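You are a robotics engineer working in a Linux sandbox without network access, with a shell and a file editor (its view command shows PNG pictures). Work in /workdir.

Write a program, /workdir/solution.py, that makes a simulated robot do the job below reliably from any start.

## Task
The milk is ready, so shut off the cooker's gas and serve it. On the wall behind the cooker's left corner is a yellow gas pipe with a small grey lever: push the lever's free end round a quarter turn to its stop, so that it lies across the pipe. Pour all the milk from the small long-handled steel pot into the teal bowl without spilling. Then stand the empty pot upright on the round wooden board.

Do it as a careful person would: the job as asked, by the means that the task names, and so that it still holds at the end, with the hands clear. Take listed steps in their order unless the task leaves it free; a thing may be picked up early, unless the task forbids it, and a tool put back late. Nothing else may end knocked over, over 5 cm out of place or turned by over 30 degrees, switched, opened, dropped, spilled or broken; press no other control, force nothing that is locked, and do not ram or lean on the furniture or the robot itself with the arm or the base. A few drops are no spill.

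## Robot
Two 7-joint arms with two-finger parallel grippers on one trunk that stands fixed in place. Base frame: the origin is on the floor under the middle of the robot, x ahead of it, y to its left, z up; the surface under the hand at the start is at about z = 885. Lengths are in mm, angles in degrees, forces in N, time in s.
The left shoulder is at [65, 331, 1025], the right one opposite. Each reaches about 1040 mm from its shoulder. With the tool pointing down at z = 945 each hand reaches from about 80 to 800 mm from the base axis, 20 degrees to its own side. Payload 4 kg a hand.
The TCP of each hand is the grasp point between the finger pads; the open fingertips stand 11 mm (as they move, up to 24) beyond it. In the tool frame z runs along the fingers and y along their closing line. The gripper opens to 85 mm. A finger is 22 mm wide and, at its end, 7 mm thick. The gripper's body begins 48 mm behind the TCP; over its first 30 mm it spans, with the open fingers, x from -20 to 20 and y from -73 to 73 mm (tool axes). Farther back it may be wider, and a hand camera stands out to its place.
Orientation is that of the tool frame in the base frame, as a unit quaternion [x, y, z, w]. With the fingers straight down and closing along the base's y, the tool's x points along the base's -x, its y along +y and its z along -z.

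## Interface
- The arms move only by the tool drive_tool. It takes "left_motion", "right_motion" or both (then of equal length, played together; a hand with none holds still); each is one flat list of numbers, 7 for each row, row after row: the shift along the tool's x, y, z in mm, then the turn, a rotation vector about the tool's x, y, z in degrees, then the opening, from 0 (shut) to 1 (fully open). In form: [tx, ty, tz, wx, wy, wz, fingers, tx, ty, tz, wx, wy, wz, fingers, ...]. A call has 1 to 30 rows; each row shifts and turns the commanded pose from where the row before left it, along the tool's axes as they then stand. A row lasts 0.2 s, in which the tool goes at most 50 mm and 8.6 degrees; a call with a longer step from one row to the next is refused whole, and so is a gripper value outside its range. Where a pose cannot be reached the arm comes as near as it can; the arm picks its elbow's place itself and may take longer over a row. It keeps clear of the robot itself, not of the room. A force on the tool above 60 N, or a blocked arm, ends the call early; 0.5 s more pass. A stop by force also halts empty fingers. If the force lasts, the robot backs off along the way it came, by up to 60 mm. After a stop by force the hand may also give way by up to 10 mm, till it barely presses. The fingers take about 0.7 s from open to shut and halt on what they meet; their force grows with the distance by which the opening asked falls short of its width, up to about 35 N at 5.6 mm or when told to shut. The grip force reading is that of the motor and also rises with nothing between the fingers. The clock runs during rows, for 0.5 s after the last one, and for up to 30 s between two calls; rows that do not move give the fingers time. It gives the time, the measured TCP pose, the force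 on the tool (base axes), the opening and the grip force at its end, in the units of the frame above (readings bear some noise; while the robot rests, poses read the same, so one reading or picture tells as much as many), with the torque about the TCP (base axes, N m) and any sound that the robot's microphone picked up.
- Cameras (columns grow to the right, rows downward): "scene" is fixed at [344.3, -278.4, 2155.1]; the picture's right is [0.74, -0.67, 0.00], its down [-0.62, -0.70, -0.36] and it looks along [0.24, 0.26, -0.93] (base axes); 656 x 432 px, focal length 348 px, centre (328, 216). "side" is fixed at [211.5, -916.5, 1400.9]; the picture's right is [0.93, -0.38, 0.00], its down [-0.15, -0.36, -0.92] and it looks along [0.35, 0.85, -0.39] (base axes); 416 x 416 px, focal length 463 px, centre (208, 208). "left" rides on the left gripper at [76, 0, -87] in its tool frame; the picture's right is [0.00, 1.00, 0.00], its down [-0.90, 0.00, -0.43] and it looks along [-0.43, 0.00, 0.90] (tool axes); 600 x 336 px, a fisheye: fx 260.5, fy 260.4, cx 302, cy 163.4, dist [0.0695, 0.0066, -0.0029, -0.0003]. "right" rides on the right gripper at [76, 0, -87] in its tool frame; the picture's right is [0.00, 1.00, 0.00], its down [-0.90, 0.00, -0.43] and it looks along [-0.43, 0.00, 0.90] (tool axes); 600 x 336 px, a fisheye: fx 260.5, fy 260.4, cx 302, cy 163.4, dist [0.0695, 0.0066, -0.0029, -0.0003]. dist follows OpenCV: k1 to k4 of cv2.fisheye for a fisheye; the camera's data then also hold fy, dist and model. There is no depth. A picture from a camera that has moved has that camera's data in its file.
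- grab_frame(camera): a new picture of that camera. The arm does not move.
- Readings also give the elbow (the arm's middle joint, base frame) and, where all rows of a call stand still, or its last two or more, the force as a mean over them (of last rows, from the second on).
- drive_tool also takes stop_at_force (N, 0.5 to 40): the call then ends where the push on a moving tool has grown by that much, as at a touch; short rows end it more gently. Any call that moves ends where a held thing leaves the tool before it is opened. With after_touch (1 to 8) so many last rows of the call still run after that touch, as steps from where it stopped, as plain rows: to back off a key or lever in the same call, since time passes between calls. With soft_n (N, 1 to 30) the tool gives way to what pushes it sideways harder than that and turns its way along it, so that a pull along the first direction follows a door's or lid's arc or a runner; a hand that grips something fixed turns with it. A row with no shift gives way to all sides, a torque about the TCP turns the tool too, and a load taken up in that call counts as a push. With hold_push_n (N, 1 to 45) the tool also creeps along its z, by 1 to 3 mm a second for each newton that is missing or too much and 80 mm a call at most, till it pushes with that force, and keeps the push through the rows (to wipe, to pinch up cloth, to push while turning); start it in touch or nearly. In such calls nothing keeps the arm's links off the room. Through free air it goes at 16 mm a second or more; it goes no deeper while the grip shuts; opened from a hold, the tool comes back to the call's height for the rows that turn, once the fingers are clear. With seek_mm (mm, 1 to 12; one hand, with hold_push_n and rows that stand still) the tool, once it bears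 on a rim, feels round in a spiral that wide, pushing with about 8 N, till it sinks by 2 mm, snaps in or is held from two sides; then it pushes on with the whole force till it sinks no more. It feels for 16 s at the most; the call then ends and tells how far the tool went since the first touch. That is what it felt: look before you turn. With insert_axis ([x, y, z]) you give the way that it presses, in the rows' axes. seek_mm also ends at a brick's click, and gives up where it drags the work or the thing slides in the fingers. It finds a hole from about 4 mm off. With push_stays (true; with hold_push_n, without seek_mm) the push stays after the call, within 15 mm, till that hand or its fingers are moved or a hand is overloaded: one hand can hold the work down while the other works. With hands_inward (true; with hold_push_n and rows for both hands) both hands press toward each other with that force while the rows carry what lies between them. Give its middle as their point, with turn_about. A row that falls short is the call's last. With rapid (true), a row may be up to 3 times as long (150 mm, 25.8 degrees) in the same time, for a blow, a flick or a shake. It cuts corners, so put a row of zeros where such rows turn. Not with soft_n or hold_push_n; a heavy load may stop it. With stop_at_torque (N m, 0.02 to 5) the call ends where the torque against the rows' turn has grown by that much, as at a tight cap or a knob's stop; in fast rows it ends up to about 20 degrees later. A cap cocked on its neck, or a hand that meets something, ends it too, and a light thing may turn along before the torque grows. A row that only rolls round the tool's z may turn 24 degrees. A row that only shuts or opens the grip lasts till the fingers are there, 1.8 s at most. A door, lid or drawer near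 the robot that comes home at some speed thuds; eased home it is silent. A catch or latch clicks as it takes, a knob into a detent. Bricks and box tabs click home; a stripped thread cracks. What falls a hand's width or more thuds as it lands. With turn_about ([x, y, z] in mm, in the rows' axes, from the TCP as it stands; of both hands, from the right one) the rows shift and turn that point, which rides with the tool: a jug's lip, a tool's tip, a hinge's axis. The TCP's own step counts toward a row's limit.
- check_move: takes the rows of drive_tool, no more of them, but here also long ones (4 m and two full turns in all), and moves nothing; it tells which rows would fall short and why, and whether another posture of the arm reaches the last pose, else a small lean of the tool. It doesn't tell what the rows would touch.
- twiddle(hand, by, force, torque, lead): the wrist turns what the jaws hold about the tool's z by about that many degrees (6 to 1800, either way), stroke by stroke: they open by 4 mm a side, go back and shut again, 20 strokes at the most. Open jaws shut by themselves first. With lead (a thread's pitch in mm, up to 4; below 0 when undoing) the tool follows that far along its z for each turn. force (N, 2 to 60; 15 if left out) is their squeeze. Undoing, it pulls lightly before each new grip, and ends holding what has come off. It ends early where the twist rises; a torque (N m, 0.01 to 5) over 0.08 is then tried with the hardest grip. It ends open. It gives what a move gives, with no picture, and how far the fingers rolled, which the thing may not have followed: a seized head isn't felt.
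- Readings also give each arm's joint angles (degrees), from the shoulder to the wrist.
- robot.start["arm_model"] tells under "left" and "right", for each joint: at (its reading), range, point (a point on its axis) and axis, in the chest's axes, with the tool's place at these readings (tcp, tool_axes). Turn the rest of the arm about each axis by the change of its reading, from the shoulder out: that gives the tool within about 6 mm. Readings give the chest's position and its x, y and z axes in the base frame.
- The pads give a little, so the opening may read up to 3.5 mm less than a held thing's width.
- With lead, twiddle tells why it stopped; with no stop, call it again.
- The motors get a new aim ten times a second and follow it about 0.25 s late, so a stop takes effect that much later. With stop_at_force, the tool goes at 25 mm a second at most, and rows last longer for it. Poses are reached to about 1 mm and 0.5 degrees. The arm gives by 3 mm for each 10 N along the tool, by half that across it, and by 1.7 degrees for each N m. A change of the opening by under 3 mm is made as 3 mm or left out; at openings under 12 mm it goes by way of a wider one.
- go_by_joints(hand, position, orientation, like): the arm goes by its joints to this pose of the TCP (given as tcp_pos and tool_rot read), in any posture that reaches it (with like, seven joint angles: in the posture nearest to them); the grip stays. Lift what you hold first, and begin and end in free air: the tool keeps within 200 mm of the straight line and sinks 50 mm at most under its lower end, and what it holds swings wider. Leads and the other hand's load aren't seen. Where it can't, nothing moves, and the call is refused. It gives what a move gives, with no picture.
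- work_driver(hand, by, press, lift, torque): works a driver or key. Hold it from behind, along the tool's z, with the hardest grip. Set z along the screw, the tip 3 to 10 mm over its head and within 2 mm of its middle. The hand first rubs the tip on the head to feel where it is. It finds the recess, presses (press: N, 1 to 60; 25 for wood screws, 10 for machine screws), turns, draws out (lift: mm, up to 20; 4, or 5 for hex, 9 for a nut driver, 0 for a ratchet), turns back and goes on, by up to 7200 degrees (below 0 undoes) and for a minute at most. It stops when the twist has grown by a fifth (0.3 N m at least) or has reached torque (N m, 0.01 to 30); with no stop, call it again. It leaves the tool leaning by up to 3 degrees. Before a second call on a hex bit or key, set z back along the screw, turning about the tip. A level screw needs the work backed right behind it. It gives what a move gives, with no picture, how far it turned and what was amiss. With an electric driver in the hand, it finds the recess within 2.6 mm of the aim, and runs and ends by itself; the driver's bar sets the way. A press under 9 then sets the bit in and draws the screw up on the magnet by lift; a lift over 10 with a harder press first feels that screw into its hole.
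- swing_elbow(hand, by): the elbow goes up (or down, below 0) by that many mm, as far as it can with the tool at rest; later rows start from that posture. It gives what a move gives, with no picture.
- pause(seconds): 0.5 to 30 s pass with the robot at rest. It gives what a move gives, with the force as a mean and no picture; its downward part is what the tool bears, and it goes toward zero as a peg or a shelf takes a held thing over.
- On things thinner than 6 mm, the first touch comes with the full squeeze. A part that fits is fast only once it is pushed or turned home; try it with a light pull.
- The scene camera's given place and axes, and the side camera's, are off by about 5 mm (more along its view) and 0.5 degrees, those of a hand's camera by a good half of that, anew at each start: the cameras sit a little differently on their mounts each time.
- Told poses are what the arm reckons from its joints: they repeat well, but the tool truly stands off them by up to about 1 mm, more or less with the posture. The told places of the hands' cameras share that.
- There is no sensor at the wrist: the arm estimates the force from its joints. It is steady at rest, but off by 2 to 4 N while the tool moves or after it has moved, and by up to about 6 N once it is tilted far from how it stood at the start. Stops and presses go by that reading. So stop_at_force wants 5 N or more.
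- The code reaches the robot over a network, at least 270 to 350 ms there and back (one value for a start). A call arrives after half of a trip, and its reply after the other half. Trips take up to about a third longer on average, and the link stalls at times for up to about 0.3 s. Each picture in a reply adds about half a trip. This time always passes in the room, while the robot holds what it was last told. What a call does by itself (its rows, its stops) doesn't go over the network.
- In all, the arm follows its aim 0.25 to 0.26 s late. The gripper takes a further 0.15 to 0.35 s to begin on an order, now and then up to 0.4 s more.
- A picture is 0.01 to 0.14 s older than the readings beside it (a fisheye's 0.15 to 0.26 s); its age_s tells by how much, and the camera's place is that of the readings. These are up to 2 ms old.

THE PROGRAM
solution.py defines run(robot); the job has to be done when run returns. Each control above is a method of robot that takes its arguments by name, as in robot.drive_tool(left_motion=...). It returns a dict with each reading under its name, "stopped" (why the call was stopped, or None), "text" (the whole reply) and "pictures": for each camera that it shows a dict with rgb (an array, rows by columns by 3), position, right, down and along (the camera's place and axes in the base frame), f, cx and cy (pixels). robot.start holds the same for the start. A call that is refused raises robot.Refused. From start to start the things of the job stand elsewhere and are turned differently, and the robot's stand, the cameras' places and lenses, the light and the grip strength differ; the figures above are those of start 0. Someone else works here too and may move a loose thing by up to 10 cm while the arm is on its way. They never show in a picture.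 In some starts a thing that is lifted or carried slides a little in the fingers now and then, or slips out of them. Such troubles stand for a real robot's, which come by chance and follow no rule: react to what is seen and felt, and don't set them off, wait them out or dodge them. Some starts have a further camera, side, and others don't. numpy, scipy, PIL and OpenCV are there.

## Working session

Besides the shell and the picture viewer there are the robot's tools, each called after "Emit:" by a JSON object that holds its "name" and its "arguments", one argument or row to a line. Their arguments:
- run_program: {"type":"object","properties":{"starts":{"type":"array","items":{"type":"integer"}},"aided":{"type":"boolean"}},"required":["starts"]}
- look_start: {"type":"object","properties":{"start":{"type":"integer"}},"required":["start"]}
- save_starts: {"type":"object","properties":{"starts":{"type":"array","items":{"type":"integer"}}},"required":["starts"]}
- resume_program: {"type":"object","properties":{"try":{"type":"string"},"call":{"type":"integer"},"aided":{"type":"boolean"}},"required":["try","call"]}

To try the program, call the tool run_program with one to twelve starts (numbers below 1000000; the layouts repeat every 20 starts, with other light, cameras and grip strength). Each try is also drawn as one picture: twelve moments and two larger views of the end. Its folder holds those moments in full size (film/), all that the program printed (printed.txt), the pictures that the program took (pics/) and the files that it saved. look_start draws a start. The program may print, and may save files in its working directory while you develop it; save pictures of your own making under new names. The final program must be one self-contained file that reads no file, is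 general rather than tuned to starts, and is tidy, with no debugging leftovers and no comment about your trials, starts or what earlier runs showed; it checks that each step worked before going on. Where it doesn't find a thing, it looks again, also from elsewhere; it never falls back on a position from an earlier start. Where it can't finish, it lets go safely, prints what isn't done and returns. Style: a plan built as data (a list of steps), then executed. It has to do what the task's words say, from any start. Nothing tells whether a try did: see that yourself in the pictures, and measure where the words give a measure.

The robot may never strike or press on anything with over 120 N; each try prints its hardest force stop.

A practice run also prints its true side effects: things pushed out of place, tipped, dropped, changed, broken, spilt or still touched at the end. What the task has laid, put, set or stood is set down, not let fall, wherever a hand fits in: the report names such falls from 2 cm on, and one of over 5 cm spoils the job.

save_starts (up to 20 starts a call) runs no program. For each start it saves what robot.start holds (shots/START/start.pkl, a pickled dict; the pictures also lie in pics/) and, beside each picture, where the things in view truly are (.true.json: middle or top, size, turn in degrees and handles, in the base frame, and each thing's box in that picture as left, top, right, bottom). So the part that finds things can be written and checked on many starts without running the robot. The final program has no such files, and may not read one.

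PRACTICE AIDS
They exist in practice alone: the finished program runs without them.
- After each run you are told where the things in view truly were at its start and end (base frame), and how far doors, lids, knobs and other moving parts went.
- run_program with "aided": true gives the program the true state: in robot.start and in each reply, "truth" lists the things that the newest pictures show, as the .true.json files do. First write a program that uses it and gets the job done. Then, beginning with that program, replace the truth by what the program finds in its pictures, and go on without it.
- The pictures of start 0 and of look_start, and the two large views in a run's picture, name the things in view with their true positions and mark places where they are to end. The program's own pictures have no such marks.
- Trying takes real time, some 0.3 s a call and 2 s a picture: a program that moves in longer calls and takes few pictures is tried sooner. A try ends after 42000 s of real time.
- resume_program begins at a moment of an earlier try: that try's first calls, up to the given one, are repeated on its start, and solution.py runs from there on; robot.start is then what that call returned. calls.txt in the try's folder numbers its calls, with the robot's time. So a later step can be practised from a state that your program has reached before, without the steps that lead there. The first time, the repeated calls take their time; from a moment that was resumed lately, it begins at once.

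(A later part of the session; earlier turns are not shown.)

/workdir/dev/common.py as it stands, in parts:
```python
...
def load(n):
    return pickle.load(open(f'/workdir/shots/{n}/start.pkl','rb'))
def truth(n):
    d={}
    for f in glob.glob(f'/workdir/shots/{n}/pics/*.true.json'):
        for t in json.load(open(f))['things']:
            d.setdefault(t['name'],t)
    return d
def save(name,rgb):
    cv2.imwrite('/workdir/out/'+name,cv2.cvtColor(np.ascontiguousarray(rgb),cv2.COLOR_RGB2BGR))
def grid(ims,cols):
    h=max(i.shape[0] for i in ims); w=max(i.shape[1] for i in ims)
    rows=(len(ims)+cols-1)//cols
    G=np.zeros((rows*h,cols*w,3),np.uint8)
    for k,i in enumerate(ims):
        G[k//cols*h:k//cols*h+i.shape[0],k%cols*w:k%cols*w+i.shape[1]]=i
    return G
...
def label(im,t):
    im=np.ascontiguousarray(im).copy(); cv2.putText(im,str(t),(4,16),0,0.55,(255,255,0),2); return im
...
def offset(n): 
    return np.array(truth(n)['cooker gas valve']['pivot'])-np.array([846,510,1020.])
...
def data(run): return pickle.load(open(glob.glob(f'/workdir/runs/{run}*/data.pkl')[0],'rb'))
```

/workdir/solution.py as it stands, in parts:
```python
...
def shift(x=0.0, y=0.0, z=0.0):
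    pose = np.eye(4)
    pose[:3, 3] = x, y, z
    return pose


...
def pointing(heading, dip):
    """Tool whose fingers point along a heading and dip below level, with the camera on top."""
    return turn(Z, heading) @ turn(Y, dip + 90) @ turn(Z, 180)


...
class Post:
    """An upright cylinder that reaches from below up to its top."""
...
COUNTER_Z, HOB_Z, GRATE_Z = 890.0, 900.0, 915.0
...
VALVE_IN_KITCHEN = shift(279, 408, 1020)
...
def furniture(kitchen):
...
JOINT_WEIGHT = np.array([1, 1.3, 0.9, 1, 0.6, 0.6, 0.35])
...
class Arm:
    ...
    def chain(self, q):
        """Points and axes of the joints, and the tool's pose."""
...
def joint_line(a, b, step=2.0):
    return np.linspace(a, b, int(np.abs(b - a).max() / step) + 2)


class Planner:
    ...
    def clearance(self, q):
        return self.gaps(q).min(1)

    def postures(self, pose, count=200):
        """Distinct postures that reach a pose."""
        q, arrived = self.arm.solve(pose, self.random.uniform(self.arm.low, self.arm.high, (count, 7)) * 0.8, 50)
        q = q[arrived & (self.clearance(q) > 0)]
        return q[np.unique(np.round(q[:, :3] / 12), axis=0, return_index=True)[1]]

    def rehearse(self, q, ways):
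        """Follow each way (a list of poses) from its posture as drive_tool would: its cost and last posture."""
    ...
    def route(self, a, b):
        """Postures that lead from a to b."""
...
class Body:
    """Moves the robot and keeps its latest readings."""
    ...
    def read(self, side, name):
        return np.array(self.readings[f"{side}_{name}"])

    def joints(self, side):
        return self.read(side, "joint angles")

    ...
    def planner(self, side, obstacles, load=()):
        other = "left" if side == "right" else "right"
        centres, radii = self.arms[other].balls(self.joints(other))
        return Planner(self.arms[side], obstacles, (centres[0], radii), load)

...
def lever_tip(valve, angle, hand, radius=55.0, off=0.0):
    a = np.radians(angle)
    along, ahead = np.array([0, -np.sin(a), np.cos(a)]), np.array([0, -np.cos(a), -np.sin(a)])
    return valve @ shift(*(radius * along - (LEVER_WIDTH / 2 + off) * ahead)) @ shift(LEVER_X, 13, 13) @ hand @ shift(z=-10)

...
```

Emit:
{"name": "run_program", "arguments": {
  "starts": [13,21,22,23,24,25,26,27],
  "aided": true
}}

```text
start 13: the program ran to its end; ended at 141 s after 68 calls; force stops 0; side effects: something was spilt; picture: runs/009_start13/film.png
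truly, at the start (base frame, mm): cooker gas valve middle [778.0, 460.0, 1035.0], turned to 90.0 degrees (shut 0.0, open 90.0); small pot middle [635.0, -90.0, 948.0], turned 0.0 degrees; bowl middle [274.0, -330.0, 922.0], turned -90.0 degrees; round serving board middle [462.0, -394.0, 898.0], turned 170.0 degrees; kettle lid middle [407.0, 193.0, 1022.0], turned 80.0 degrees; stove kettle middle [405.0, 180.0, 1002.0], turned 80.0 degrees; front left burner knob middle [240.0, 180.0, 815.0], turned to 0.0 degrees (shut 0.0, open 160.0); back left burner knob middle [240.0, 110.0, 815.0], turned to 0.0 degrees (shut 0.0, open 160.0); ignition button middle [246.0, -80.0, 815.0], slid to -0.0 (shut 0.0, open 4.0); front right burner knob middle [240.0, -150.0, 815.0], turned to 0.0 degrees (shut 0.0, open 160.0); oven knob middle [240.0, 265.0, 815.0], turned to 0.0 degrees (shut 0.0, open 210.0); back right burner knob middle [240.0, 15.0, 815.0], turned to 0.0 degrees (shut 0.0, open 160.0)
truly, at the end (base frame, mm): cooker gas valve middle [778.0, 445.0, 1020.0], turned to -0.0 degrees (shut 0.0, open 90.0); small pot middle [465.0, -391.0, 939.0], turned -15.0 degrees; bowl middle [274.0, -330.0, 922.0], turned -90.0 degrees; round serving board middle [462.0, -394.0, 898.0], turned 170.0 degrees; oil bottle middle [604.0, -440.0, 1005.0], turned -90.0 degrees; vinegar bottle middle [604.0, -510.0, 1000.0], turned -80.0 degrees; right french door middle [444.0, 555.0, 972.0], turned to 96.0 degrees (shut 0.0, open 100.0); pot curtain middle [265.0, -478.0, 802.0], slid to 0.0 (shut 0.0, open 43.0); front right burner knob middle [240.0, -150.0, 815.0], turned to 0.0 degrees (shut 0.0, open 160.0); fig jam jar middle [624.0, -595.0, 947.0], turned -90.0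 degrees; kettle lid middle [407.0, 193.0, 1022.0], turned 80.0 degrees; pudding box middle [499.0, -675.0, 945.0], turned -80.0 degrees; ignition button middle [246.0, -80.0, 815.0], slid to -0.0 (shut 0.0, open 4.0); stove kettle middle [405.0, 180.0, 1002.0], turned 80.0 degrees; small basket middle [474.0, -685.0, 933.0], turned -90.0 degrees; hand cream tube middle [449.0, -695.0, 965.0], turned -90.0 degrees
truly, parts that move: cooker gas valve turns from 0 (shut) to 90 (open) degrees: 90 at the start, -0 to 90 on the way, -0 at the end; front left burner knob turns from 0 (shut) to 160 (open) degrees: 0 at the start, 0 to 0 on the way, 0 at the end; back left burner knob turns from 0 (shut) to 160 (open) degrees: 0 at the start, 0 to 0 on the way, 0 at the end; ignition button slides from 0 (shut) to 4 (open) mm: -0 at the start, -0 to -0 on the way, -0 at the end; front right burner knob turns from 0 (shut) to 160 (open) degrees: 0 at the start, 0 to 0 on the way, 0 at the end; oven knob turns from 0 (shut) to 210 (open) degrees: 0 at the start, 0 to 0 on the way, 0 at the end; back right burner knob turns from 0 (shut) to 160 (open) degrees: 0 at the start, 0 to 0 on the way, 0 at the end; right french door turns from 0 (shut) to 100 (open) degrees: 96 at the start, 96 to 96 on the way, 96 at the end

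start 21: the program ran to its end; ended at 142 s after 67 calls; force stops 0; side effects: something was spilt; picture: runs/009_start21/film.png
truly, at the start (base frame, mm): cooker gas valve middle [828.0, 460.0, 1035.0], turned to 90.0 degrees (shut 0.0, open 90.0); small pot middle [685.0, -90.0, 948.0], turned 0.0 degrees; bowl middle [369.0, -368.0, 922.0], turned 180.0 degrees; round serving board middle [560.0, -360.0, 898.0], turned -90.0 degrees; kettle lid middle [457.0, 193.0, 1022.0], turned 80.0 degrees; stove kettle middle [455.0, 180.0, 1002.0], turned 80.0 degrees; ignition button middle [296.0, -80.0, 815.0], slid to -0.0 (shut 0.0, open 4.0); front right burner knob middle [290.0, -150.0, 815.0], turned to 0.0 degrees (shut 0.0, open 160.0); back right burner knob middle [290.0, 15.0, 815.0], turned to 0.0 degrees (shut 0.0, open 160.0); front left burner knob middle [290.0, 180.0, 815.0], turned to 0.0 degrees (shut 0.0, open 160.0); back left burner knob middle [290.0, 110.0, 815.0], turned to 0.0 degrees (shut 0.0, open 160.0); oven knob middle [290.0, 265.0, 815.0], turned to 0.0 degrees (shut 0.0, open 210.0)
truly, at the end (base frame, mm): cooker gas valve middle [828.0, 445.0, 1020.0], turned to -0.0 degrees (shut 0.0, open 90.0); small pot middle [564.0, -358.0, 939.0], turned -29.0 degrees; bowl middle [369.0, -368.0, 922.0], turned 180.0 degrees; round serving board middle [560.0, -360.0, 898.0], turned -90.0 degrees; oil bottle middle [700.0, -440.0, 1005.0], turned -90.0 degrees; right french door middle [494.0, 555.0, 972.0], turned to 96.0 degrees (shut 0.0, open 100.0); vinegar bottle middle [700.0, -510.0, 1000.0], turned -80.0 degrees; kettle lid middle [457.0, 193.0, 1022.0], turned 80.0 degrees; fig jam jar middle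 [720.0, -595.0, 947.0], turned -90.0 degrees; front right burner knob middle [290.0, -150.0, 815.0], turned to 0.0 degrees (shut 0.0, open 160.0); stove kettle middle [455.0, 180.0, 1002.0], turned 80.0 degrees; ignition button middle [296.0, -80.0, 815.0], slid to -0.0 (shut 0.0, open 4.0); pudding box middle [595.0, -675.0, 945.0], turned -80.0 degrees; small basket middle [570.0, -685.0, 933.0], turned -90.0 degrees; hand cream tube middle [545.0, -695.0, 965.0], turned -90.0 degrees
truly, parts that move: cooker gas valve turns from 0 (shut) to 90 (open) degrees: 90 at the start, -0 to 90 on the way, -0 at the end; ignition button slides from 0 (shut) to 4 (open) mm: -0 at the start, -0 to -0 on the way, -0 at the end; front right burner knob turns from 0 (shut) to 160 (open) degrees: 0 at the start, 0 to 0 on the way, 0 at the end; back right burner knob turns from 0 (shut) to 160 (open) degrees: 0 at the start, 0 to 0 on the way, 0 at the end; front left burner knob turns from 0 (shut) to 160 (open) degrees: 0 at the start, 0 to 0 on the way, 0 at the end; back left burner knob turns from 0 (shut) to 160 (open) degrees: 0 at the start, 0 to 0 on the way, 0 at the end; oven knob turns from 0 (shut) to 210 (open) degrees: 0 at the start, 0 to 0 on the way, 0 at the end; right french door turns from 0 (shut) to 100 (open) degrees: 96 at the start, 96 to 96 on the way, 96 at the end

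start 22: the program ran to its end; ended at 142 s after 73 calls; force stops 0; side effects: none; picture: runs/009_start22/film.png
truly, at the start (base frame, mm): cooker gas valve middle [878.0, 460.0, 1035.0], turned to 90.0 degrees (shut 0.0, open 90.0); small pot middle [735.0, -90.0, 948.0], turned 0.0 degrees; bowl middle [476.0, -501.0, 922.0], turned 35.0 degrees; round serving board middle [701.0, -376.0, 898.0], turned -90.0 degrees; french door lever middle [270.0, 526.0, 930.0], turned to -0.0 degrees (shut 0.0, open 40.0); kettle lid middle [507.0, 193.0, 1022.0], turned 80.0 degrees; ignition button middle [346.0, -80.0, 815.0], slid to -0.0 (shut 0.0, open 4.0); front right burner knob middle [340.0, -150.0, 815.0], turned to 0.0 degrees (shut 0.0, open 160.0); stove kettle middle [505.0, 180.0, 1002.0], turned 80.0 degrees; right french door middle [544.0, 555.0, 972.0], turned to 96.0 degrees (shut 0.0, open 100.0); back right burner knob middle [340.0, 15.0, 815.0], turned to 0.0 degrees (shut 0.0, open 160.0); back left burner knob middle [340.0, 110.0, 815.0], turned to 0.0 degrees (shut 0.0, open 160.0)
truly, at the end (base frame, mm): cooker gas valve middle [878.0, 445.0, 1020.0], turned to -0.0 degrees (shut 0.0, open 90.0); small pot middle [710.0, -379.0, 939.0], turned -16.0 degrees; bowl middle [476.0, -501.0, 922.0], turned 35.0 degrees; round serving board middle [701.0, -376.0, 898.0], turned -90.0 degrees; oil bottle middle [828.0, -440.0, 1005.0], turned -90.0 degrees; vinegar bottle middle [828.0, -510.0, 1000.0], turned -80.0 degrees; right french door middle [544.0, 555.0, 972.0], turned to 96.0 degrees (shut 0.0, open 100.0); fig jam jar middle [848.0, -595.0, 947.0], turned -90.0 degrees; kettle lid middle [507.0, 193.0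, 1022.0], turned 80.0 degrees; stove kettle middle [505.0, 180.0, 1002.0], turned 80.0 degrees; pudding box middle [723.0, -675.0, 945.0], turned -80.0 degrees; small basket middle [698.0, -685.0, 933.0], turned -90.0 degrees; hand cream tube middle [673.0, -695.0, 965.0], turned -90.0 degrees; front right burner knob middle [340.0, -150.0, 815.0], turned to 0.0 degrees (shut 0.0, open 160.0)
truly, parts that move: cooker gas valve turns from 0 (shut) to 90 (open) degrees: 90 at the start, -0 to 90 on the way, -0 at the end; french door lever turns from 0 (shut) to 40 (open) degrees: -0 at the start, -0 to -0 on the way, -0 at the end; ignition button slides from 0 (shut) to 4 (open) mm: -0 at the start, -0 to -0 on the way, -0 at the end; front right burner knob turns from 0 (shut) to 160 (open) degrees: 0 at the start, 0 to 0 on the way, 0 at the end; right french door turns from 0 (shut) to 100 (open) degrees: 96 at the start, 96 to 96 on the way, 96 at the end; back right burner knob turns from 0 (shut) to 160 (open) degrees: 0 at the start, 0 to 0 on the way, 0 at the end; back left burner knob turns from 0 (shut) to 160 (open) degrees: 0 at the start, 0 to 0 on the way, 0 at the end; detergent pump slides from 0 (shut) to 12 (open) mm: -0 at the start, -0 to -0 on the way, -0 at the end

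start 23: the program crashed; ended at 25 s after 5 calls; force stops 1, the hardest at 66 N; side effects: french right is still touched; picture: runs/009_start23/film.png
truly, at the start (base frame, mm): cooker gas valve middle [878.0, 460.0, 1035.0], turned to 90.0 degrees (shut 0.0, open 90.0); small pot middle [735.0, -90.0, 948.0], turned 0.0 degrees; bowl middle [377.0, -330.0, 922.0], turned -90.0 degrees; round serving board middle [558.0, -427.0, 898.0], turned 88.0 degrees; french door lever middle [271.0, 516.0, 930.0], turned to -0.0 degrees (shut 0.0, open 40.0); front right burner knob middle [340.0, -150.0, 815.0], turned to 0.0 degrees (shut 0.0, open 160.0); ignition button middle [346.0, -80.0, 815.0], slid to -0.0 (shut 0.0, open 4.0); kettle lid middle [507.0, 193.0, 1022.0], turned 80.0 degrees; back right burner knob middle [340.0, 15.0, 815.0], turned to 0.0 degrees (shut 0.0, open 160.0); right french door middle [544.0, 549.0, 972.0], turned to 96.9 degrees (shut 0.0, open 100.0); stove kettle middle [505.0, 180.0, 1002.0], turned 80.0 degrees
truly, at the end (base frame, mm): cooker gas valve middle [878.0, 460.0, 1035.0], turned to 90.0 degrees (shut 0.0, open 90.0); small pot middle [735.0, -90.0, 948.0], turned 0.0 degrees; bowl middle [377.0, -330.0, 922.0], turned -90.0 degrees; round serving board middle [558.0, -427.0, 898.0], turned 88.0 degrees; front right burner knob middle [340.0, -150.0, 815.0], turned to 0.0 degrees (shut 0.0, open 160.0); ignition button middle [346.0, -80.0, 815.0], slid to -0.0 (shut 0.0, open 4.0); kettle lid middle [507.0, 193.0, 1022.0], turned 80.0 degrees; back right burner knob middle [340.0, 15.0, 815.0], turned to 0.0 degrees (shut 0.0, open 160.0); stove kettle middle [505.0, 180.0, 1002.0],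 turned 80.0 degrees
truly, parts that move: cooker gas valve turns from 0 (shut) to 90 (open) degrees: 90 at the start, 90 to 90 on the way, 90 at the end; french door lever turns from 0 (shut) to 40 (open) degrees: -0 at the start, -0 to -0 on the way, -0 at the end; front right burner knob turns from 0 (shut) to 160 (open) degrees: 0 at the start, 0 to 0 on the way, 0 at the end; ignition button slides from 0 (shut) to 4 (open) mm: -0 at the start, -0 to -0 on the way, -0 at the end; back right burner knob turns from 0 (shut) to 160 (open) degrees: 0 at the start, 0 to 0 on the way, 0 at the end; right french door turns from 0 (shut) to 100 (open) degrees: 96.9 at the start, 96.9 to 96.9 on the way, 96.9 at the end
Traceback (most recent call last):
  File "solution.py", line 479, in run
    body.travel('left', q, room); look('valve0', 'left')
    ~~~~~~~~~~~^^^^^^^^^^^^^^^^^
  File "solution.py", line 366, in travel
    raise Trouble(f"the {side} arm was stopped on its way")
<run_path>.Trouble: the left arm was stopped on its way

start 24: the program ran to its end; ended at 136 s after 66 calls; force stops 0; side effects: none; picture: runs/009_start24/film.png
truly, at the start (base frame, mm): cooker gas valve middle [778.0, 460.0, 1035.0], turned to 90.0 degrees (shut 0.0, open 90.0); small pot middle [635.0, -90.0, 948.0], turned 0.0 degrees; bowl middle [382.0, -482.0, 922.0], turned -18.0 degrees; round serving board middle [615.0, -319.0, 898.0], turned 84.0 degrees; kettle lid middle [407.0, 193.0, 1022.0], turned 80.0 degrees; stove kettle middle [405.0, 180.0, 1002.0], turned 80.0 degrees; front left burner knob middle [240.0, 180.0, 815.0], turned to 0.0 degrees (shut 0.0, open 160.0); back left burner knob middle [240.0, 110.0, 815.0], turned to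 0.0 degrees (shut 0.0, open 160.0); ignition button middle [246.0, -80.0, 815.0], slid to -0.0 (shut 0.0, open 4.0); front right burner knob middle [240.0, -150.0, 815.0], turned to 0.0 degrees (shut 0.0, open 160.0); oven knob middle [240.0, 265.0, 815.0], turned to 0.0 degrees (shut 0.0, open 210.0); back right burner knob middle [240.0, 15.0, 815.0], turned to 0.0 degrees (shut 0.0, open 160.0)
truly, at the end (base frame, mm): cooker gas valve middle [778.0, 445.0, 1020.0], turned to -0.0 degrees (shut 0.0, open 90.0); small pot middle [620.0, -329.0, 939.0], turned -38.0 degrees; bowl middle [382.0, -482.0, 922.0], turned -18.0 degrees; round serving board middle [615.0, -319.0, 898.0], turned 84.0 degrees; oil bottle middle [745.0, -440.0, 1005.0], turned -90.0 degrees; right french door middle [444.0, 555.0, 972.0], turned to 96.0 degrees (shut 0.0, open 100.0); vinegar bottle middle [745.0, -510.0, 1000.0], turned -80.0 degrees; kettle lid middle [407.0, 193.0, 1022.0], turned 80.0 degrees; stove kettle middle [405.0, 180.0, 1002.0], turned 80.0 degrees; fig jam jar middle [765.0, -595.0, 947.0], turned -90.0 degrees
truly, parts that move: cooker gas valve turns from 0 (shut) to 90 (open) degrees: 90 at the start, -0 to 90 on the way, -0 at the end; front left burner knob turns from 0 (shut) to 160 (open) degrees: 0 at the start, 0 to 0 on the way, 0 at the end; back left burner knob turns from 0 (shut) to 160 (open) degrees: 0 at the start, 0 to 0 on the way, 0 at the end; ignition button slides from 0 (shut) to 4 (open) mm: -0 at the start, -0 to -0 on the way, -0 at the end; front right burner knob turns from 0 (shut) to 160 (open) degrees: 0 at the start, 0 to 0 on the way, 0 at the end; oven knob turns from 0 (shut) to 210 (open) degrees: 0 at the start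, 0 to 0 on the way, 0 at the end; back right burner knob turns from 0 (shut) to 160 (open) degrees: 0 at the start, 0 to 0 on the way, 0 at the end; right french door turns from 0 (shut) to 100 (open) degrees: 96 at the start, 96 to 96 on the way, 96 at the end

start 25: the program ran to its end; ended at 145 s after 74 calls; force stops 0; side effects: none; picture: runs/009_start25/film.png
truly, at the start (base frame, mm): cooker gas valve middle [878.0, 460.0, 1035.0], turned to 90.0 degrees (shut 0.0, open 90.0); small pot middle [735.0, -90.0, 948.0], turned 0.0 degrees; bowl middle [378.0, -330.0, 922.0], turned -90.0 degrees; round serving board middle [565.0, -415.0, 898.0], turned 7.0 degrees; french door lever middle [270.0, 526.0, 930.0], turned to -0.0 degrees (shut 0.0, open 40.0); kettle lid middle [507.0, 193.0, 1022.0], turned 80.0 degrees; stove kettle middle [505.0, 180.0, 1002.0], turned 80.0 degrees; ignition button middle [346.0, -80.0, 815.0], slid to -0.0 (shut 0.0, open 4.0); right french door middle [544.0, 555.0, 972.0], turned to 96.0 degrees (shut 0.0, open 100.0); front right burner knob middle [340.0, -150.0, 815.0], turned to 0.0 degrees (shut 0.0, open 160.0); back right burner knob middle [340.0, 15.0, 815.0], turned to 0.0 degrees (shut 0.0, open 160.0)
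truly, at the end (base frame, mm): cooker gas valve middle [878.0, 445.0, 1020.0], turned to -0.0 degrees (shut 0.0, open 90.0); small pot middle [579.0, -420.0, 939.0], turned -9.0 degrees; bowl middle [378.0, -330.0, 922.0], turned -90.0 degrees; round serving board middle [565.0, -415.0, 898.0], turned 7.0 degrees; oil bottle middle [708.0, -440.0, 1005.0], turned -90.0 degrees; vinegar bottle middle [708.0, -510.0, 1000.0], turned -80.0 degrees; right french door middle [544.0, 555.0, 972.0], turned to 96.0 degrees (shut 0.0, open 100.0); fig jam jar middle [728.0, -595.0, 947.0], turned -90.0 degrees; pudding box middle [603.0, -675.0, 945.0], turned -80.0 degrees; kettle lid middle [507.0, 193.0, 1022.0], turned 80.0 degrees; small basket middle [578.0, -685.0, 933.0], turned -90.0 degrees; hand cream tube middle [553.0, -695.0, 965.0], turned -90.0 degrees; stove kettle middle [505.0, 180.0, 1002.0], turned 80.0 degrees; ignition button middle [346.0, -80.0, 815.0], slid to -0.0 (shut 0.0, open 4.0); detergent pump middle [494.0, -722.0, 1220.0], slid to -0.0 (shut 0.0, open 12.0)
truly, parts that move: cooker gas valve turns from 0 (shut) to 90 (open) degrees: 90 at the start, -0 to 90 on the way, -0 at the end; french door lever turns from 0 (shut) to 40 (open) degrees: -0 at the start, -0 to -0 on the way, -0 at the end; ignition button slides from 0 (shut) to 4 (open) mm: -0 at the start, -0 to -0 on the way, -0 at the end; right french door turns from 0 (shut) to 100 (open) degrees: 96 at the start, 96 to 96 on the way, 96 at the end; front right burner knob turns from 0 (shut) to 160 (open) degrees: 0 at the start, 0 to 0 on the way, 0 at the end; back right burner knob turns from 0 (shut) to 160 (open) degrees: 0 at the start, 0 to 0 on the way, 0 at the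 end; back left burner knob turns from 0 (shut) to 160 (open) degrees: 0 at the start, 0 to 0 on the way, 0 at the end; detergent pump slides from 0 (shut) to 12 (open) mm: -0 at the start, -0 to -0 on the way, -0 at the end

start 26: the program ran to its end; ended at 144 s after 70 calls; force stops 0; side effects: none; picture: runs/009_start26/film.png
truly, at the start (base frame, mm): cooker gas valve middle [878.0, 460.0, 1035.0], turned to 90.0 degrees (shut 0.0, open 90.0); small pot middle [735.0, -90.0, 948.0], turned 0.0 degrees; bowl middle [421.0, -433.0, 922.0], turned -20.0 degrees; round serving board middle [616.0, -492.0, 898.0], turned 179.0 degrees; french door lever middle [270.0, 526.0, 930.0], turned to -0.0 degrees (shut 0.0, open 40.0); front right burner knob middle [340.0, -150.0, 815.0], turned to 0.0 degrees (shut 0.0, open 160.0); ignition button middle [346.0, -80.0, 815.0], slid to -0.0 (shut 0.0, open 4.0); right french door middle [544.0, 555.0, 972.0], turned to 96.0 degrees (shut 0.0, open 100.0); kettle lid middle [507.0, 193.0, 1022.0], turned 80.0 degrees; back right burner knob middle [340.0, 15.0, 815.0], turned to 0.0 degrees (shut 0.0, open 160.0); stove kettle middle [505.0, 180.0, 1002.0], turned 80.0 degrees
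truly, at the end (base frame, mm): cooker gas valve middle [878.0, 445.0, 1020.0], turned to 0.0 degrees (shut 0.0, open 90.0); small pot middle [618.0, -489.0, 939.0], turned 0.0 degrees; bowl middle [421.0, -433.0, 922.0], turned -20.0 degrees; round serving board middle [616.0, -492.0, 898.0], turned 179.0 degrees; oil bottle middle [812.0, -440.0, 1005.0], turned -90.0 degrees; vinegar bottle middle [812.0, -510.0, 1000.0], turned -80.0 degrees; right french door middle [544.0, 555.0, 972.0], turned to 96.0 degrees (shut 0.0, open 100.0); pudding box middle [707.0, -675.0, 945.0], turned -80.0 degrees; hand cream tube middle [657.0, -695.0, 965.0], turned -90.0 degrees; small basket middle [682.0, -685.0, 933.0], turned -90.0 degrees; fig jam jar middle [832.0, -595.0, 947.0], turned -90.0 degrees; detergent pump middle [494.0, -722.0, 1220.0], slid to -0.0 (shut 0.0, open 12.0); kettle lid middle [507.0, 193.0, 1022.0], turned 80.0 degrees; stove kettle middle [505.0, 180.0, 1002.0], turned 80.0 degrees; front right burner knob middle [340.0, -150.0, 815.0], turned to 0.0 degrees (shut 0.0, open 160.0); water heater gas valve middle [878.0, -720.0, 1105.0], turned to 90.0 degrees (shut 0.0, open 90.0)
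truly, parts that move: cooker gas valve turns from 0 (shut) to 90 (open) degrees: 90 at the start, -0 to 90 on the way, 0 at the end; french door lever turns from 0 (shut) to 40 (open) degrees: -0 at the start, -0 to -0 on the way, -0 at the end; front right burner knob turns from 0 (shut) to 160 (open) degrees: 0 at the start, 0 to 0 on the way, 0 at the end; ignition button slides from 0 (shut) to 4 (open) mm: -0 at the start, -0 to -0 on the way, -0 at the end; right french door turns from 0 (shut) to 100 (open) degrees: 96 at the start, 96 to 96 on the way, 96 at the end; back right burner knob turns from 0 (shut) to 160 (open) degrees: 0 at the start, 0 to 0 on the way, 0 at the end; back left burner knob turns from 0 (shut) to 160 (open) degrees: 0 at the start, 0 to 0 on the way, 0 at the end; detergent pump slides from 0 (shut) to 12 (open) mm: -0 at the start, -0 to -0 on the way, -0 at the end

start 27: the program ran to its end; ended at 138 s after 66 calls; force stops 0; side effects: none; picture: runs/009_start27/film.png
truly, at the start (base frame, mm): cooker gas valve middle [778.0, 510.0, 1035.0], turned to 90.0 degrees (shut 0.0, open 90.0); small pot middle [635.0, -40.0, 948.0], turned 0.0 degrees; bowl middle [341.0, -376.0, 922.0], turned 81.0 degrees; round serving board middle [608.0, -387.0, 898.0], turned 89.0 degrees; kettle lid middle [407.0, 243.0, 1022.0], turned 80.0 degrees; stove kettle middle [405.0, 230.0, 1002.0], turned 80.0 degrees; front left burner knob middle [240.0, 230.0, 815.0], turned to 0.0 degrees (shut 0.0, open 160.0); back left burner knob middle [240.0, 160.0, 815.0], turned to 0.0 degrees (shut 0.0, open 160.0); front right burner knob middle [240.0, -100.0, 815.0], turned to 0.0 degrees (shut 0.0, open 160.0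); oven knob middle [240.0, 315.0, 815.0], turned to 0.0 degrees (shut 0.0, open 210.0); ignition button middle [246.0, -30.0, 815.0], slid to -0.0 (shut 0.0, open 4.0); back right burner knob middle [240.0, 65.0, 815.0], turned to 0.0 degrees (shut 0.0, open 160.0)
truly, at the end (base frame, mm): cooker gas valve middle [778.0, 495.0, 1020.0], turned to -0.0 degrees (shut 0.0, open 90.0); small pot middle [608.0, -384.0, 939.0], turned -2.0 degrees; bowl middle [341.0, -376.0, 922.0], turned 81.0 degrees; round serving board middle [608.0, -387.0, 898.0], turned 89.0 degrees; oil bottle middle [741.0, -390.0, 1005.0], turned -90.0 degrees; vinegar bottle middle [741.0, -460.0, 1000.0], turned -80.0 degrees; right french door middle [444.0, 605.0, 972.0], turned to 96.0 degrees (shut 0.0, open 100.0); fig jam jar middle [761.0, -545.0, 947.0], turned -90.0 degrees; pudding box middle [636.0, -625.0, 945.0], turned -80.0 degrees; small basket middle [611.0, -635.0, 933.0], turned -90.0 degrees; hand cream tube middle [586.0, -645.0, 965.0], turned -90.0 degrees; kettle lid middle [407.0, 243.0, 1022.0], turned 80.0 degrees; stove kettle middle [405.0, 230.0, 1002.0], turned 80.0 degrees; water heater gas valve middle [778.0, -670.0, 1105.0], turned to 90.0 degrees (shut 0.0, open 90.0); detergent pump middle [394.0, -672.0, 1220.0], slid to -0.0 (shut 0.0, open 12.0)
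truly, parts that move: cooker gas valve turns from 0 (shut) to 90 (open) degrees: 90 at the start, -0 to 90 on the way, -0 at the end; front left burner knob turns from 0 (shut) to 160 (open) degrees: 0 at the start, 0 to 0 on the way, 0 at the end; back left burner knob turns from 0 (shut) to 160 (open) degrees: 0 at the start, 0 to 0 on the way, 0 at the end; front right burner knob turns from 0 (shut) to 160 (open) degrees: 0 at the start, 0 to 0 on the way, 0 at the end; oven knob turns from 0 (shut) to 210 (open) degrees: 0 at the start, 0 to 0 on the way, 0 at the end; ignition button slides from 0 (shut) to 4 (open) mm: -0 at the start, -0 to -0 on the way, -0 at the end; back right burner knob turns from 0 (shut) to 160 (open) degrees: 0 at the start, 0 to 0 on the way, 0 at the end; right french door turns from 0 (shut) to 100 (open) degrees: 96 at the start, 96 to 96 on the way, 96 at the end
```

```bash
cd /workdir
cat runs/009_start23/log.txt | cut -c1-330; for s in 13 21 22 24 25 26 27; do echo "== $s"; grep -E "^(POT|MOVED|TOUCH|VALVE|pour)" runs/009_start$s/log.txt | awk '/^POT/{sub(/ F .*/,""); sub(/^POT /,""); gsub(/ +/," "); printf "%s; ",$0; next}{print substr($0,1,60)}' | cut -c1-620; echo; done
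```

```text
  4 l leg p[ 184.  670. 1196.] q[  50  -19   96   72   18  104 -133] dq0 F[ 1.6 -0.9  1.1] T[0.27, 0.22, 0.01] w85.2 g0.1
  9 l leg p[ 461.  670. 1549.] q[ 48 -27  81  68 -42  48 -45] dq69 F[-1.   0.4 -1.5] T[0.12, -0.43, -0.11] w85.2 g0.1
  11 l leg p[ 375.  669. 1689.] q[ 47 -36  70  67 -64  39 -16] dq94 F[-3.  -0.3 -3.7] T[0.13, -0.61, -0.27] w85.2 g0.0
  19 l leg p[  -9.  666. 1835.] q[  30  -41   66   63   60  -56 -149] dq100 F[-4.9 -0.2 -2.2] T[-0.13, 0.34, -0.17] w85.2 g0.0
  25 l leg p[ 199.  485. 1880.] q[ 57 -43  21  67  32  -1 -47] dq15 F[-4.4  4.2 -3.7] T[0.13, 0.01, -0.13] w85.2 g0.1 stops so far: 1, the hardest at 66 N stopped (left hand): the force on the tool passed its limit at 66 N (the readings are from after the stop); the commanded pose is now the measured one
== 13
VALVE 91.0 -0.0
shut [-0.5 4. 0.1] tilt 0 0.0 w 6.5; lift [-0.4 4.7 -2.3] tilt 2 0.0 w 6.5; pour -95 [  inf   inf   inf   inf 1268. 1374. 1388. 1673.   
over [ 1.7 3.7 -1.9] tilt 2 0.0 w 6.5; tilt35 [2.4 3.8 0.6] tilt 35 35.0 w 6.5; tilt60 [2.5 3.1 1.5] tilt 60 60.0 w 6.5; tilt90 [1.9 1. 2.7] tilt 89 90.0 w 6.5; tilt115 [1.9 0.5 2.9] tilt 114 115.0 w 6.5; held [2. 0.4 3. ] tilt 114 115.0 w 6.5; back [ 2.2 2.9 -1.4] tilt 2 0.0 w 6.5; board [ 2.1 3.6 -2.2] tilt 2 0.0 w 6.5; low [ 1.5 3.1 -0.9] tilt 2 0.0 w 6.5; down [ 2.3 3.5 -1.4] tilt 2 0.0 w 6.5; 

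== 21
VALVE 91.0 -0.0
shut [ 0.4 3.4 -0.5] tilt 0 0.0 w 6.5; lift [ 1.2 4.3 -2.3] tilt 3 0.0 w 6.5; pour -95 [  inf   inf   inf 1024. 1010. 1117.   inf   inf   
over [ 2.8 3.2 -2.6] tilt 2 0.0 w 6.5; tilt35 [ 3.3 3.2 -0.6] tilt 35 35.0 w 6.5; tilt60 [2.7 2.9 0.9] tilt 59 60.0 w 6.5; tilt90 [3.4 1. 1.8] tilt 89 90.0 w 6.5; tilt115 [2.2 0.1 1.6] tilt 114 115.0 w 6.5; held [ 2.7 -0.3 1.7] tilt 114 115.0 w 6.5; back [ 2.1 2.4 -2.1] tilt 2 0.0 w 6.0; board [ 2.9 2.2 -1.5] tilt 2 0.0 w 6.0; low [ 3.1 2.7 -1.4] tilt 3 0.0 w 6.0; down [ 2.9 2.1 -2.1] tilt 2 0.0 w 6.5; 

== 22
VALVE 89.0 -0.0
shut [-0.6 3. -0.7] tilt 0 0.0 w 6.5; lift [ 0.5 3.4 -2.4] tilt 2 0.0 w 6.5; pour -125 [  inf 1033.  959. 1199.   inf   inf   inf   inf  
over [ 3.4 1.2 -1.5] tilt 2 0.0 w 6.5; tilt35 [ 3.6 1. -1. ] tilt 35 35.0 w 6.5; tilt60 [ 5.1 -1.4 -2.9] tilt 55 60.0 w 5.6; tilt90 [ 6.4 -0.8 -2.7] tilt 84 90.0 w 5.6; tilt115 [ 9.2 0. -3.6] tilt 104 115.0 w 4.3; held [ 9.3 0.2 -3.1] tilt 104 115.0 w 4.3; back [ 3.3 -8.9 -4.7] tilt 16 0.0 w 4.3; board [ 8.1 -3.1 -4.9] tilt 17 0.0 w 4.3; low [ 7.4 -3.1 -4.9] tilt 16 1.0 w 4.3; down [ 7.1 -2.3 -3. ] tilt 14 0.0 w 4.3; 

== 24
VALVE 89.0 -0.0
shut [-0.3 2.5 -1.3] tilt 0 0.0 w 6.4; lift [ 0.7 3. -2.8] tilt 2 0.0 w 6.4; pour -125 [  inf 1121. 1004. 1155. 2372.   inf   inf   inf  
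over [ 3.2 1.6 -2. ] tilt 2 0.0 w 6.4; tilt35 [ 4.4 -1.2 -4.1] tilt 31 35.0 w 6.1; tilt60 [ 4.9 -1.1 -2.9] tilt 56 60.0 w 6.1; tilt90 [ 5.6 0.7 -1.8] tilt 85 90.0 w 5.5; tilt115 [ 5.3 0.6 -0.6] tilt 111 115.0 w 5.5; held [ 6.2 -0.4 -0.3] tilt 110 115.0 w 5.5; back [ 2.5 -5.7 -2.4] tilt 10 0.0 w 5.2; board [ 3.9 -4.4 -4.5] tilt 10 0.0 w 5.2; low [ 4.2 -3.9 -3.3] tilt 10 0.0 w 5.2; down [ 4. -4.3 -3.5] tilt 9 0.0 w 5.2; 

== 25
VALVE 89.0 -0.0
shut [-0.3 3.4 0.8] tilt 0 0.0 w 6.9; lift [-0.1 3.4 -0.8] tilt 1 0.0 w 6.9; pour -95 [  inf   inf   inf 1146. 1061. 1119.   inf   inf 20
over [ 3.6 0.3 -1.1] tilt 5 0.0 w 6.4; tilt35 [ 3.6 0.3 -1. ] tilt 33 35.0 w 6.4; tilt60 [ 4.5 0.7 -1.4] tilt 56 60.0 w 6.0; tilt90 [ 4.6 1. -1.4] tilt 85 90.0 w 6.0; tilt115 [ 5.4 2. -2.8] tilt 107 115.0 w 5.5; held [ 5.4 1.9 -2.7] tilt 107 115.0 w 5.5; back [ 5.9 -4.4 -3.1] tilt 15 0.0 w 4.8; board [ 7.6 -2.1 -2.7] tilt 15 0.0 w 4.8; low [ 8.1 -2.4 -3.2] tilt 15 0.0 w 4.8; down [ 7.2 -2.4 -2.5] tilt 15 0.0 w 4.8; 

== 26
VALVE 89.0 -0.0
shut [-0.5 3.4 -0.1] tilt 0 0.0 w 6.5; lift [-0.2 3.9 -3.2] tilt 3 0.0 w 6.5; pour -95 [  inf   inf 1059. 1006.  990. 1431.   inf   inf   
over [ 1.9 2.5 -2.6] tilt 2 0.0 w 6.5; tilt35 [ 1.7 3.2 -0.6] tilt 34 35.0 w 5.9; tilt60 [2.2 3.2 0.9] tilt 59 60.0 w 5.9; tilt90 [2.1 1.7 1.4] tilt 89 90.0 w 5.9; tilt115 [1.8 0.4 2. ] tilt 113 115.0 w 5.9; held [1.8 0.1 1.9] tilt 113 115.0 w 5.9; back [ 2.3 1.1 -2.2] tilt 3 0.0 w 5.9; board [ 1. 2.4 -2.2] tilt 3 0.0 w 5.9; low [ 0.5 3.1 -1.9] tilt 3 0.0 w 5.9; down [ 1.7 2.5 -1.5] tilt 3 0.0 w 5.9; 

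== 27
VALVE 89.0 -0.0
shut [-0.2 3.3 -0.4] tilt 0 0.0 w 6.5; lift [-0. 3.6 -1.1] tilt 1 0.0 w 6.5; pour -95 [  inf   inf   inf 1023. 1018. 1769.   inf   inf   
over [ 2.1 3.2 -1.3] tilt 1 0.0 w 6.5; tilt35 [1.7 2.6 0.9] tilt 35 35.0 w 6.5; tilt60 [2. 2.5 1.9] tilt 60 60.0 w 6.5; tilt90 [ 1.9 -0.1 2.5] tilt 90 90.0 w 6.5; tilt115 [ 0.6 -1.7 3.8] tilt 114 115.0 w 6.5; held [ 1.2 -1.1 2.7] tilt 115 115.0 w 6.5; back [ 1.5 1.8 -1.2] tilt 1 0.0 w 6.5; board [-0.2 2.6 -1.9] tilt 1 0.0 w 6.5; low [ 0.4 2.6 -1.5] tilt 1 0.0 w 6.5; down [ 0.5 2.8 -0.9] tilt 1 0.0 w 6.5; 
```

```bash
cd /workdir/dev; python -c "
from common import *
ims=[]
for r in ('009_start13','009_start21','009_start27'):
    ims+=[label(d['pic']['rgb'],r[-2:]+d['tag']) for d in data(r) if d['cam']=='right' and d['tag'] in ('tilt60','tilt90','back')]
save('a.png',grid(ims,3))"
```

```text
(no output)
```

View /workdir/out/a.png

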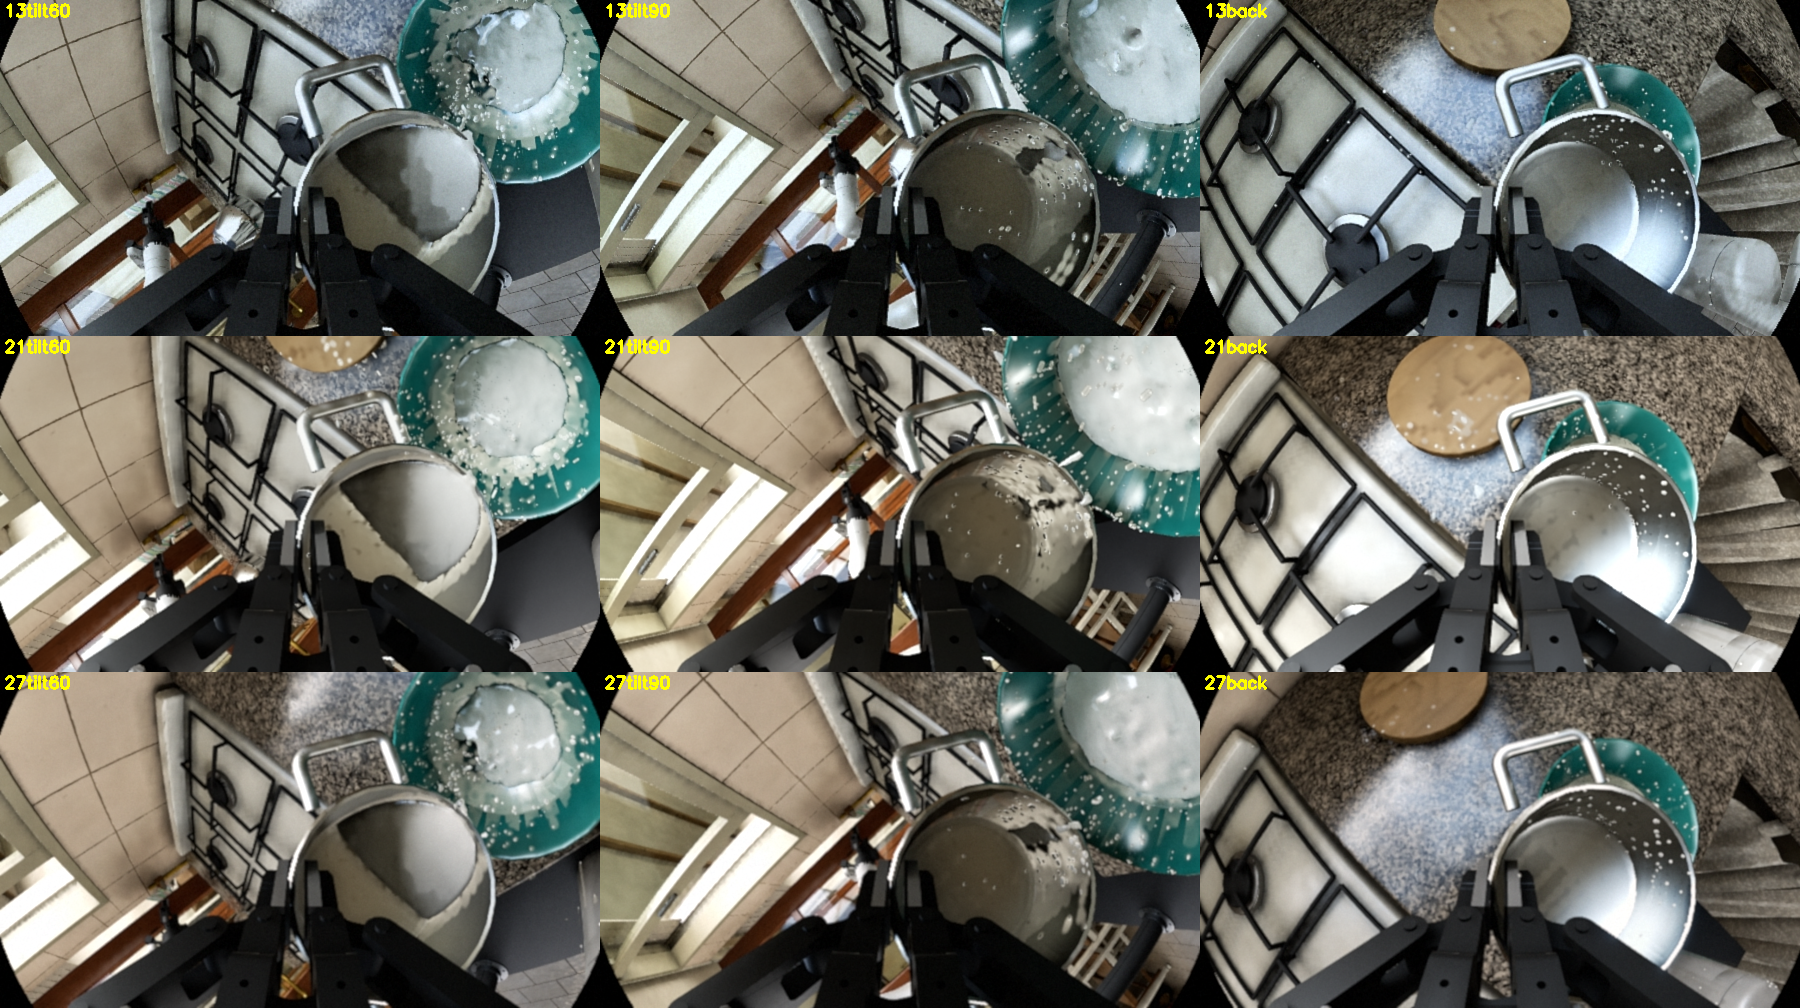

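```bash
cd /workdir/dev; cat > t_23.py <<'EOF'
from common import load,truth
import sys,time
exec(open('../solution.py').read())
np.set_printoptions(precision=0,suppress=True,linewidth=190)
class R: pass
for n in map(int,sys.argv[1:]):
    R.start=load(n); T=truth(n); body=Body(R); t0=time.time()
    valve = shift(*T['cooker gas valve']['pivot']); kitchen = valve @ np.linalg.inv(VALVE_IN_KITCHEN); room=furniture(kitchen)
    pot = shift(*T['small pot']['centre'][:2], GRATE_Z)
    P = body.planner('left', room + [Post(pot[:3, 3], 90, 985)])
    best = []
    for h, d in [(16, 22), (22, 28)]:
        hand = pointing(h, d)
        way = [valve @ shift(-110, -25, 35) @ hand, valve @ shift(-85, 5, 35) @ hand, lever_tip(valve, 0, hand, off=8) @ shift(z=-35), lever_tip(valve, 0, hand, off=8)]
        way += [lever_tip(valve, a, hand) for a in (30, 60, 90)] + [lever_tip(valve, 90, hand, off=15), valve @ shift(-110, -25, 35) @ hand]
        q = P.postures(way[0]); cost, _ = P.rehearse(q, [way])
        cost = cost + 0.5 * np.linalg.norm((q - body.joints('left')) * JOINT_WEIGHT, axis=1)
        best.append((cost.min(), q[cost.argmin()], hand, way))
    cost, q, hand, way = min(best, key=lambda b: b[0])
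    P=body.planner('left',room); a=body.joints('left'); print(n,a,P.clearance(a), T.get('right french door',{}).get('now'))
    for c in P.route(a,q): print('   ',c,P.arm.chain(c)[2][0,:3,3],P.clearance(joint_line(a,c)).min().round()); a=c
print(P.arm.low,P.arm.high)
EOF
python t_23.py 3; python - <<'EOF'
import sys; sys.path.insert(0,'/workdir/dev')
from common import *
for n in range(20): print(n, offset(n)[:2], np.round(load(n)['left_tcp_pos']), np.round(load(n)['left_joint angles']), truth(n).get('right french door',{}).get('now'))
EOF
for s in 22 25 26; do grep "l leg" ../runs/009_start$s/log.txt | awk '{for(i=1;i<=NF;i++) if($i~/^dq/) printf "%s ",$i}'; echo; done
```

```text
3 [ -91.    9.  -33.   65.    5.  107. -121.] [-4.] 96.0
    [ -97.   12.  -28.   65.    5.  107. -121.] [ 150.  686. 1205.] -4.0
    [-89.  -0.  -2.  46.  25.  82. -74.] [ -49.  781. 1495.] 47.0
    [-70.  -9.   2.  35.  33.  59. -57.] [  28.  705. 1768.] 50.0
    [-50. -14.   1.  28.  37.  32. -48.] [  84.  522. 1962.] 52.0
    [-35. -15.  -5.  32.  31.  13. -40.] [ 160.  408. 2004.] 53.0
    [-26. -13.  -8.  36.  26.   4. -36.] [ 234.  366. 1997.] 58.0
    [-12.  -1.  -4.  49.  15.  -4. -32.] [ 493.  384. 1879.] 54.0
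    [ 18.  28.  30.  89. -19.  -6.  -7.] [ 821.  426. 1180.] 56.0
    [ 23.  34.  37.  96. -28.  -4.   4.] [ 786.  435. 1055.] 66.0
[-175. -126. -175.    2. -175. -117. -175.] [175. 126. 175. 145. 175. 117. 175.]
0 [0. 0.] [ 240.  770. 1203.] [  82.  -37.  102.   46.   42.  118. -135.] 96.0
1 [  0. -50.] [ 261.  760. 1203.] [  85.  -36.  104.   46.   41.  117. -138.] 96.0
2 [ 50. -50.] [ 277.  753. 1202.] [  90.  -32.  119.   46.   31.  114. -134.] 96.0
3 [ 50. -50.] [ 212.  645. 1226.] [ -91.    9.  -33.   65.    5.  107. -121.] 96.0
4 [-50. -50.] [ 322.  195. 1203.] [ 58.  -3.  29.  80.   1. 102. 151.] 96.0
5 [ 50. -50.] [ 211.  646. 1233.] [  57.  -21.   89.   66.   23.  112. -138.] 96.0
6 [ 50. -50.] [ 223.  640. 1203.] [  54.  -17.   93.   73.   18.  105. -136.] 96.0
7 [-50.   0.] [ 377.  263. 1203.] [118. -18.  80.  77.  19. 106. 146.] 96.0
8 [ 100. -100.] [ 234.  634. 1225.] [ -38.    7.   27.   67.   -3.  107. -116.] None
9 [ 100. -100.] [ 238.  632. 1231.] [ -50.    7.   12.   65.   -2.  108. -118.] None
10 [  0. -50.] [ 260.  761. 1203.] [  85.  -37.  102.   46.   42.  118. -138.] 96.0
11 [  0. -50.] [ 261.  761. 1203.] [  85.  -37.  102.   46.   42.  118. -138.] 96.0
12 [  0. -50.] [ 208.  648. 1203.] [  57.  -32.   73.   73. -147. -113.   28.] 96.0
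13 [-50. -50.] [ 331.  178. 1203.] [ 28.   0.  -0.  77.   0. 102. 151.] None
14 [0. 0.] [ 236.  771. 1203.] [  82.  -37.  102.   46.   42.  118. -135.] 96.0
15 [ 50. -50.] [ 208.  647. 1203.] [ -91.    8.  -31.   70.    4.  103. -119.] 96.0
16 [ 150. -250.] [ 352.  523. 1203.] [   0.    6.   40.   72.   -4.  103. -141.] 96.0
17 [50. 50.] [ 292.  238. 1256.] [ 58.  -8.  30.  74.   4. 113. 152.] None
18 [-50. -50.] [ 336.  169. 1203.] [ 34.   2.   4.  76.  -0. 102. 150.] None
19 [-50. -50.] [ 345.  150. 1203.] [ 28.   4.  -4.  73.   0. 102. 148.] None
dq5 dq0 dq1 dq4 dq4 dq4 dq11 dq2 dq5 
dq4 dq9 dq2 dq4 dq2 dq2 dq6 dq6 dq9 
dq4 dq2 dq1 dq1 dq10 dq1 
```

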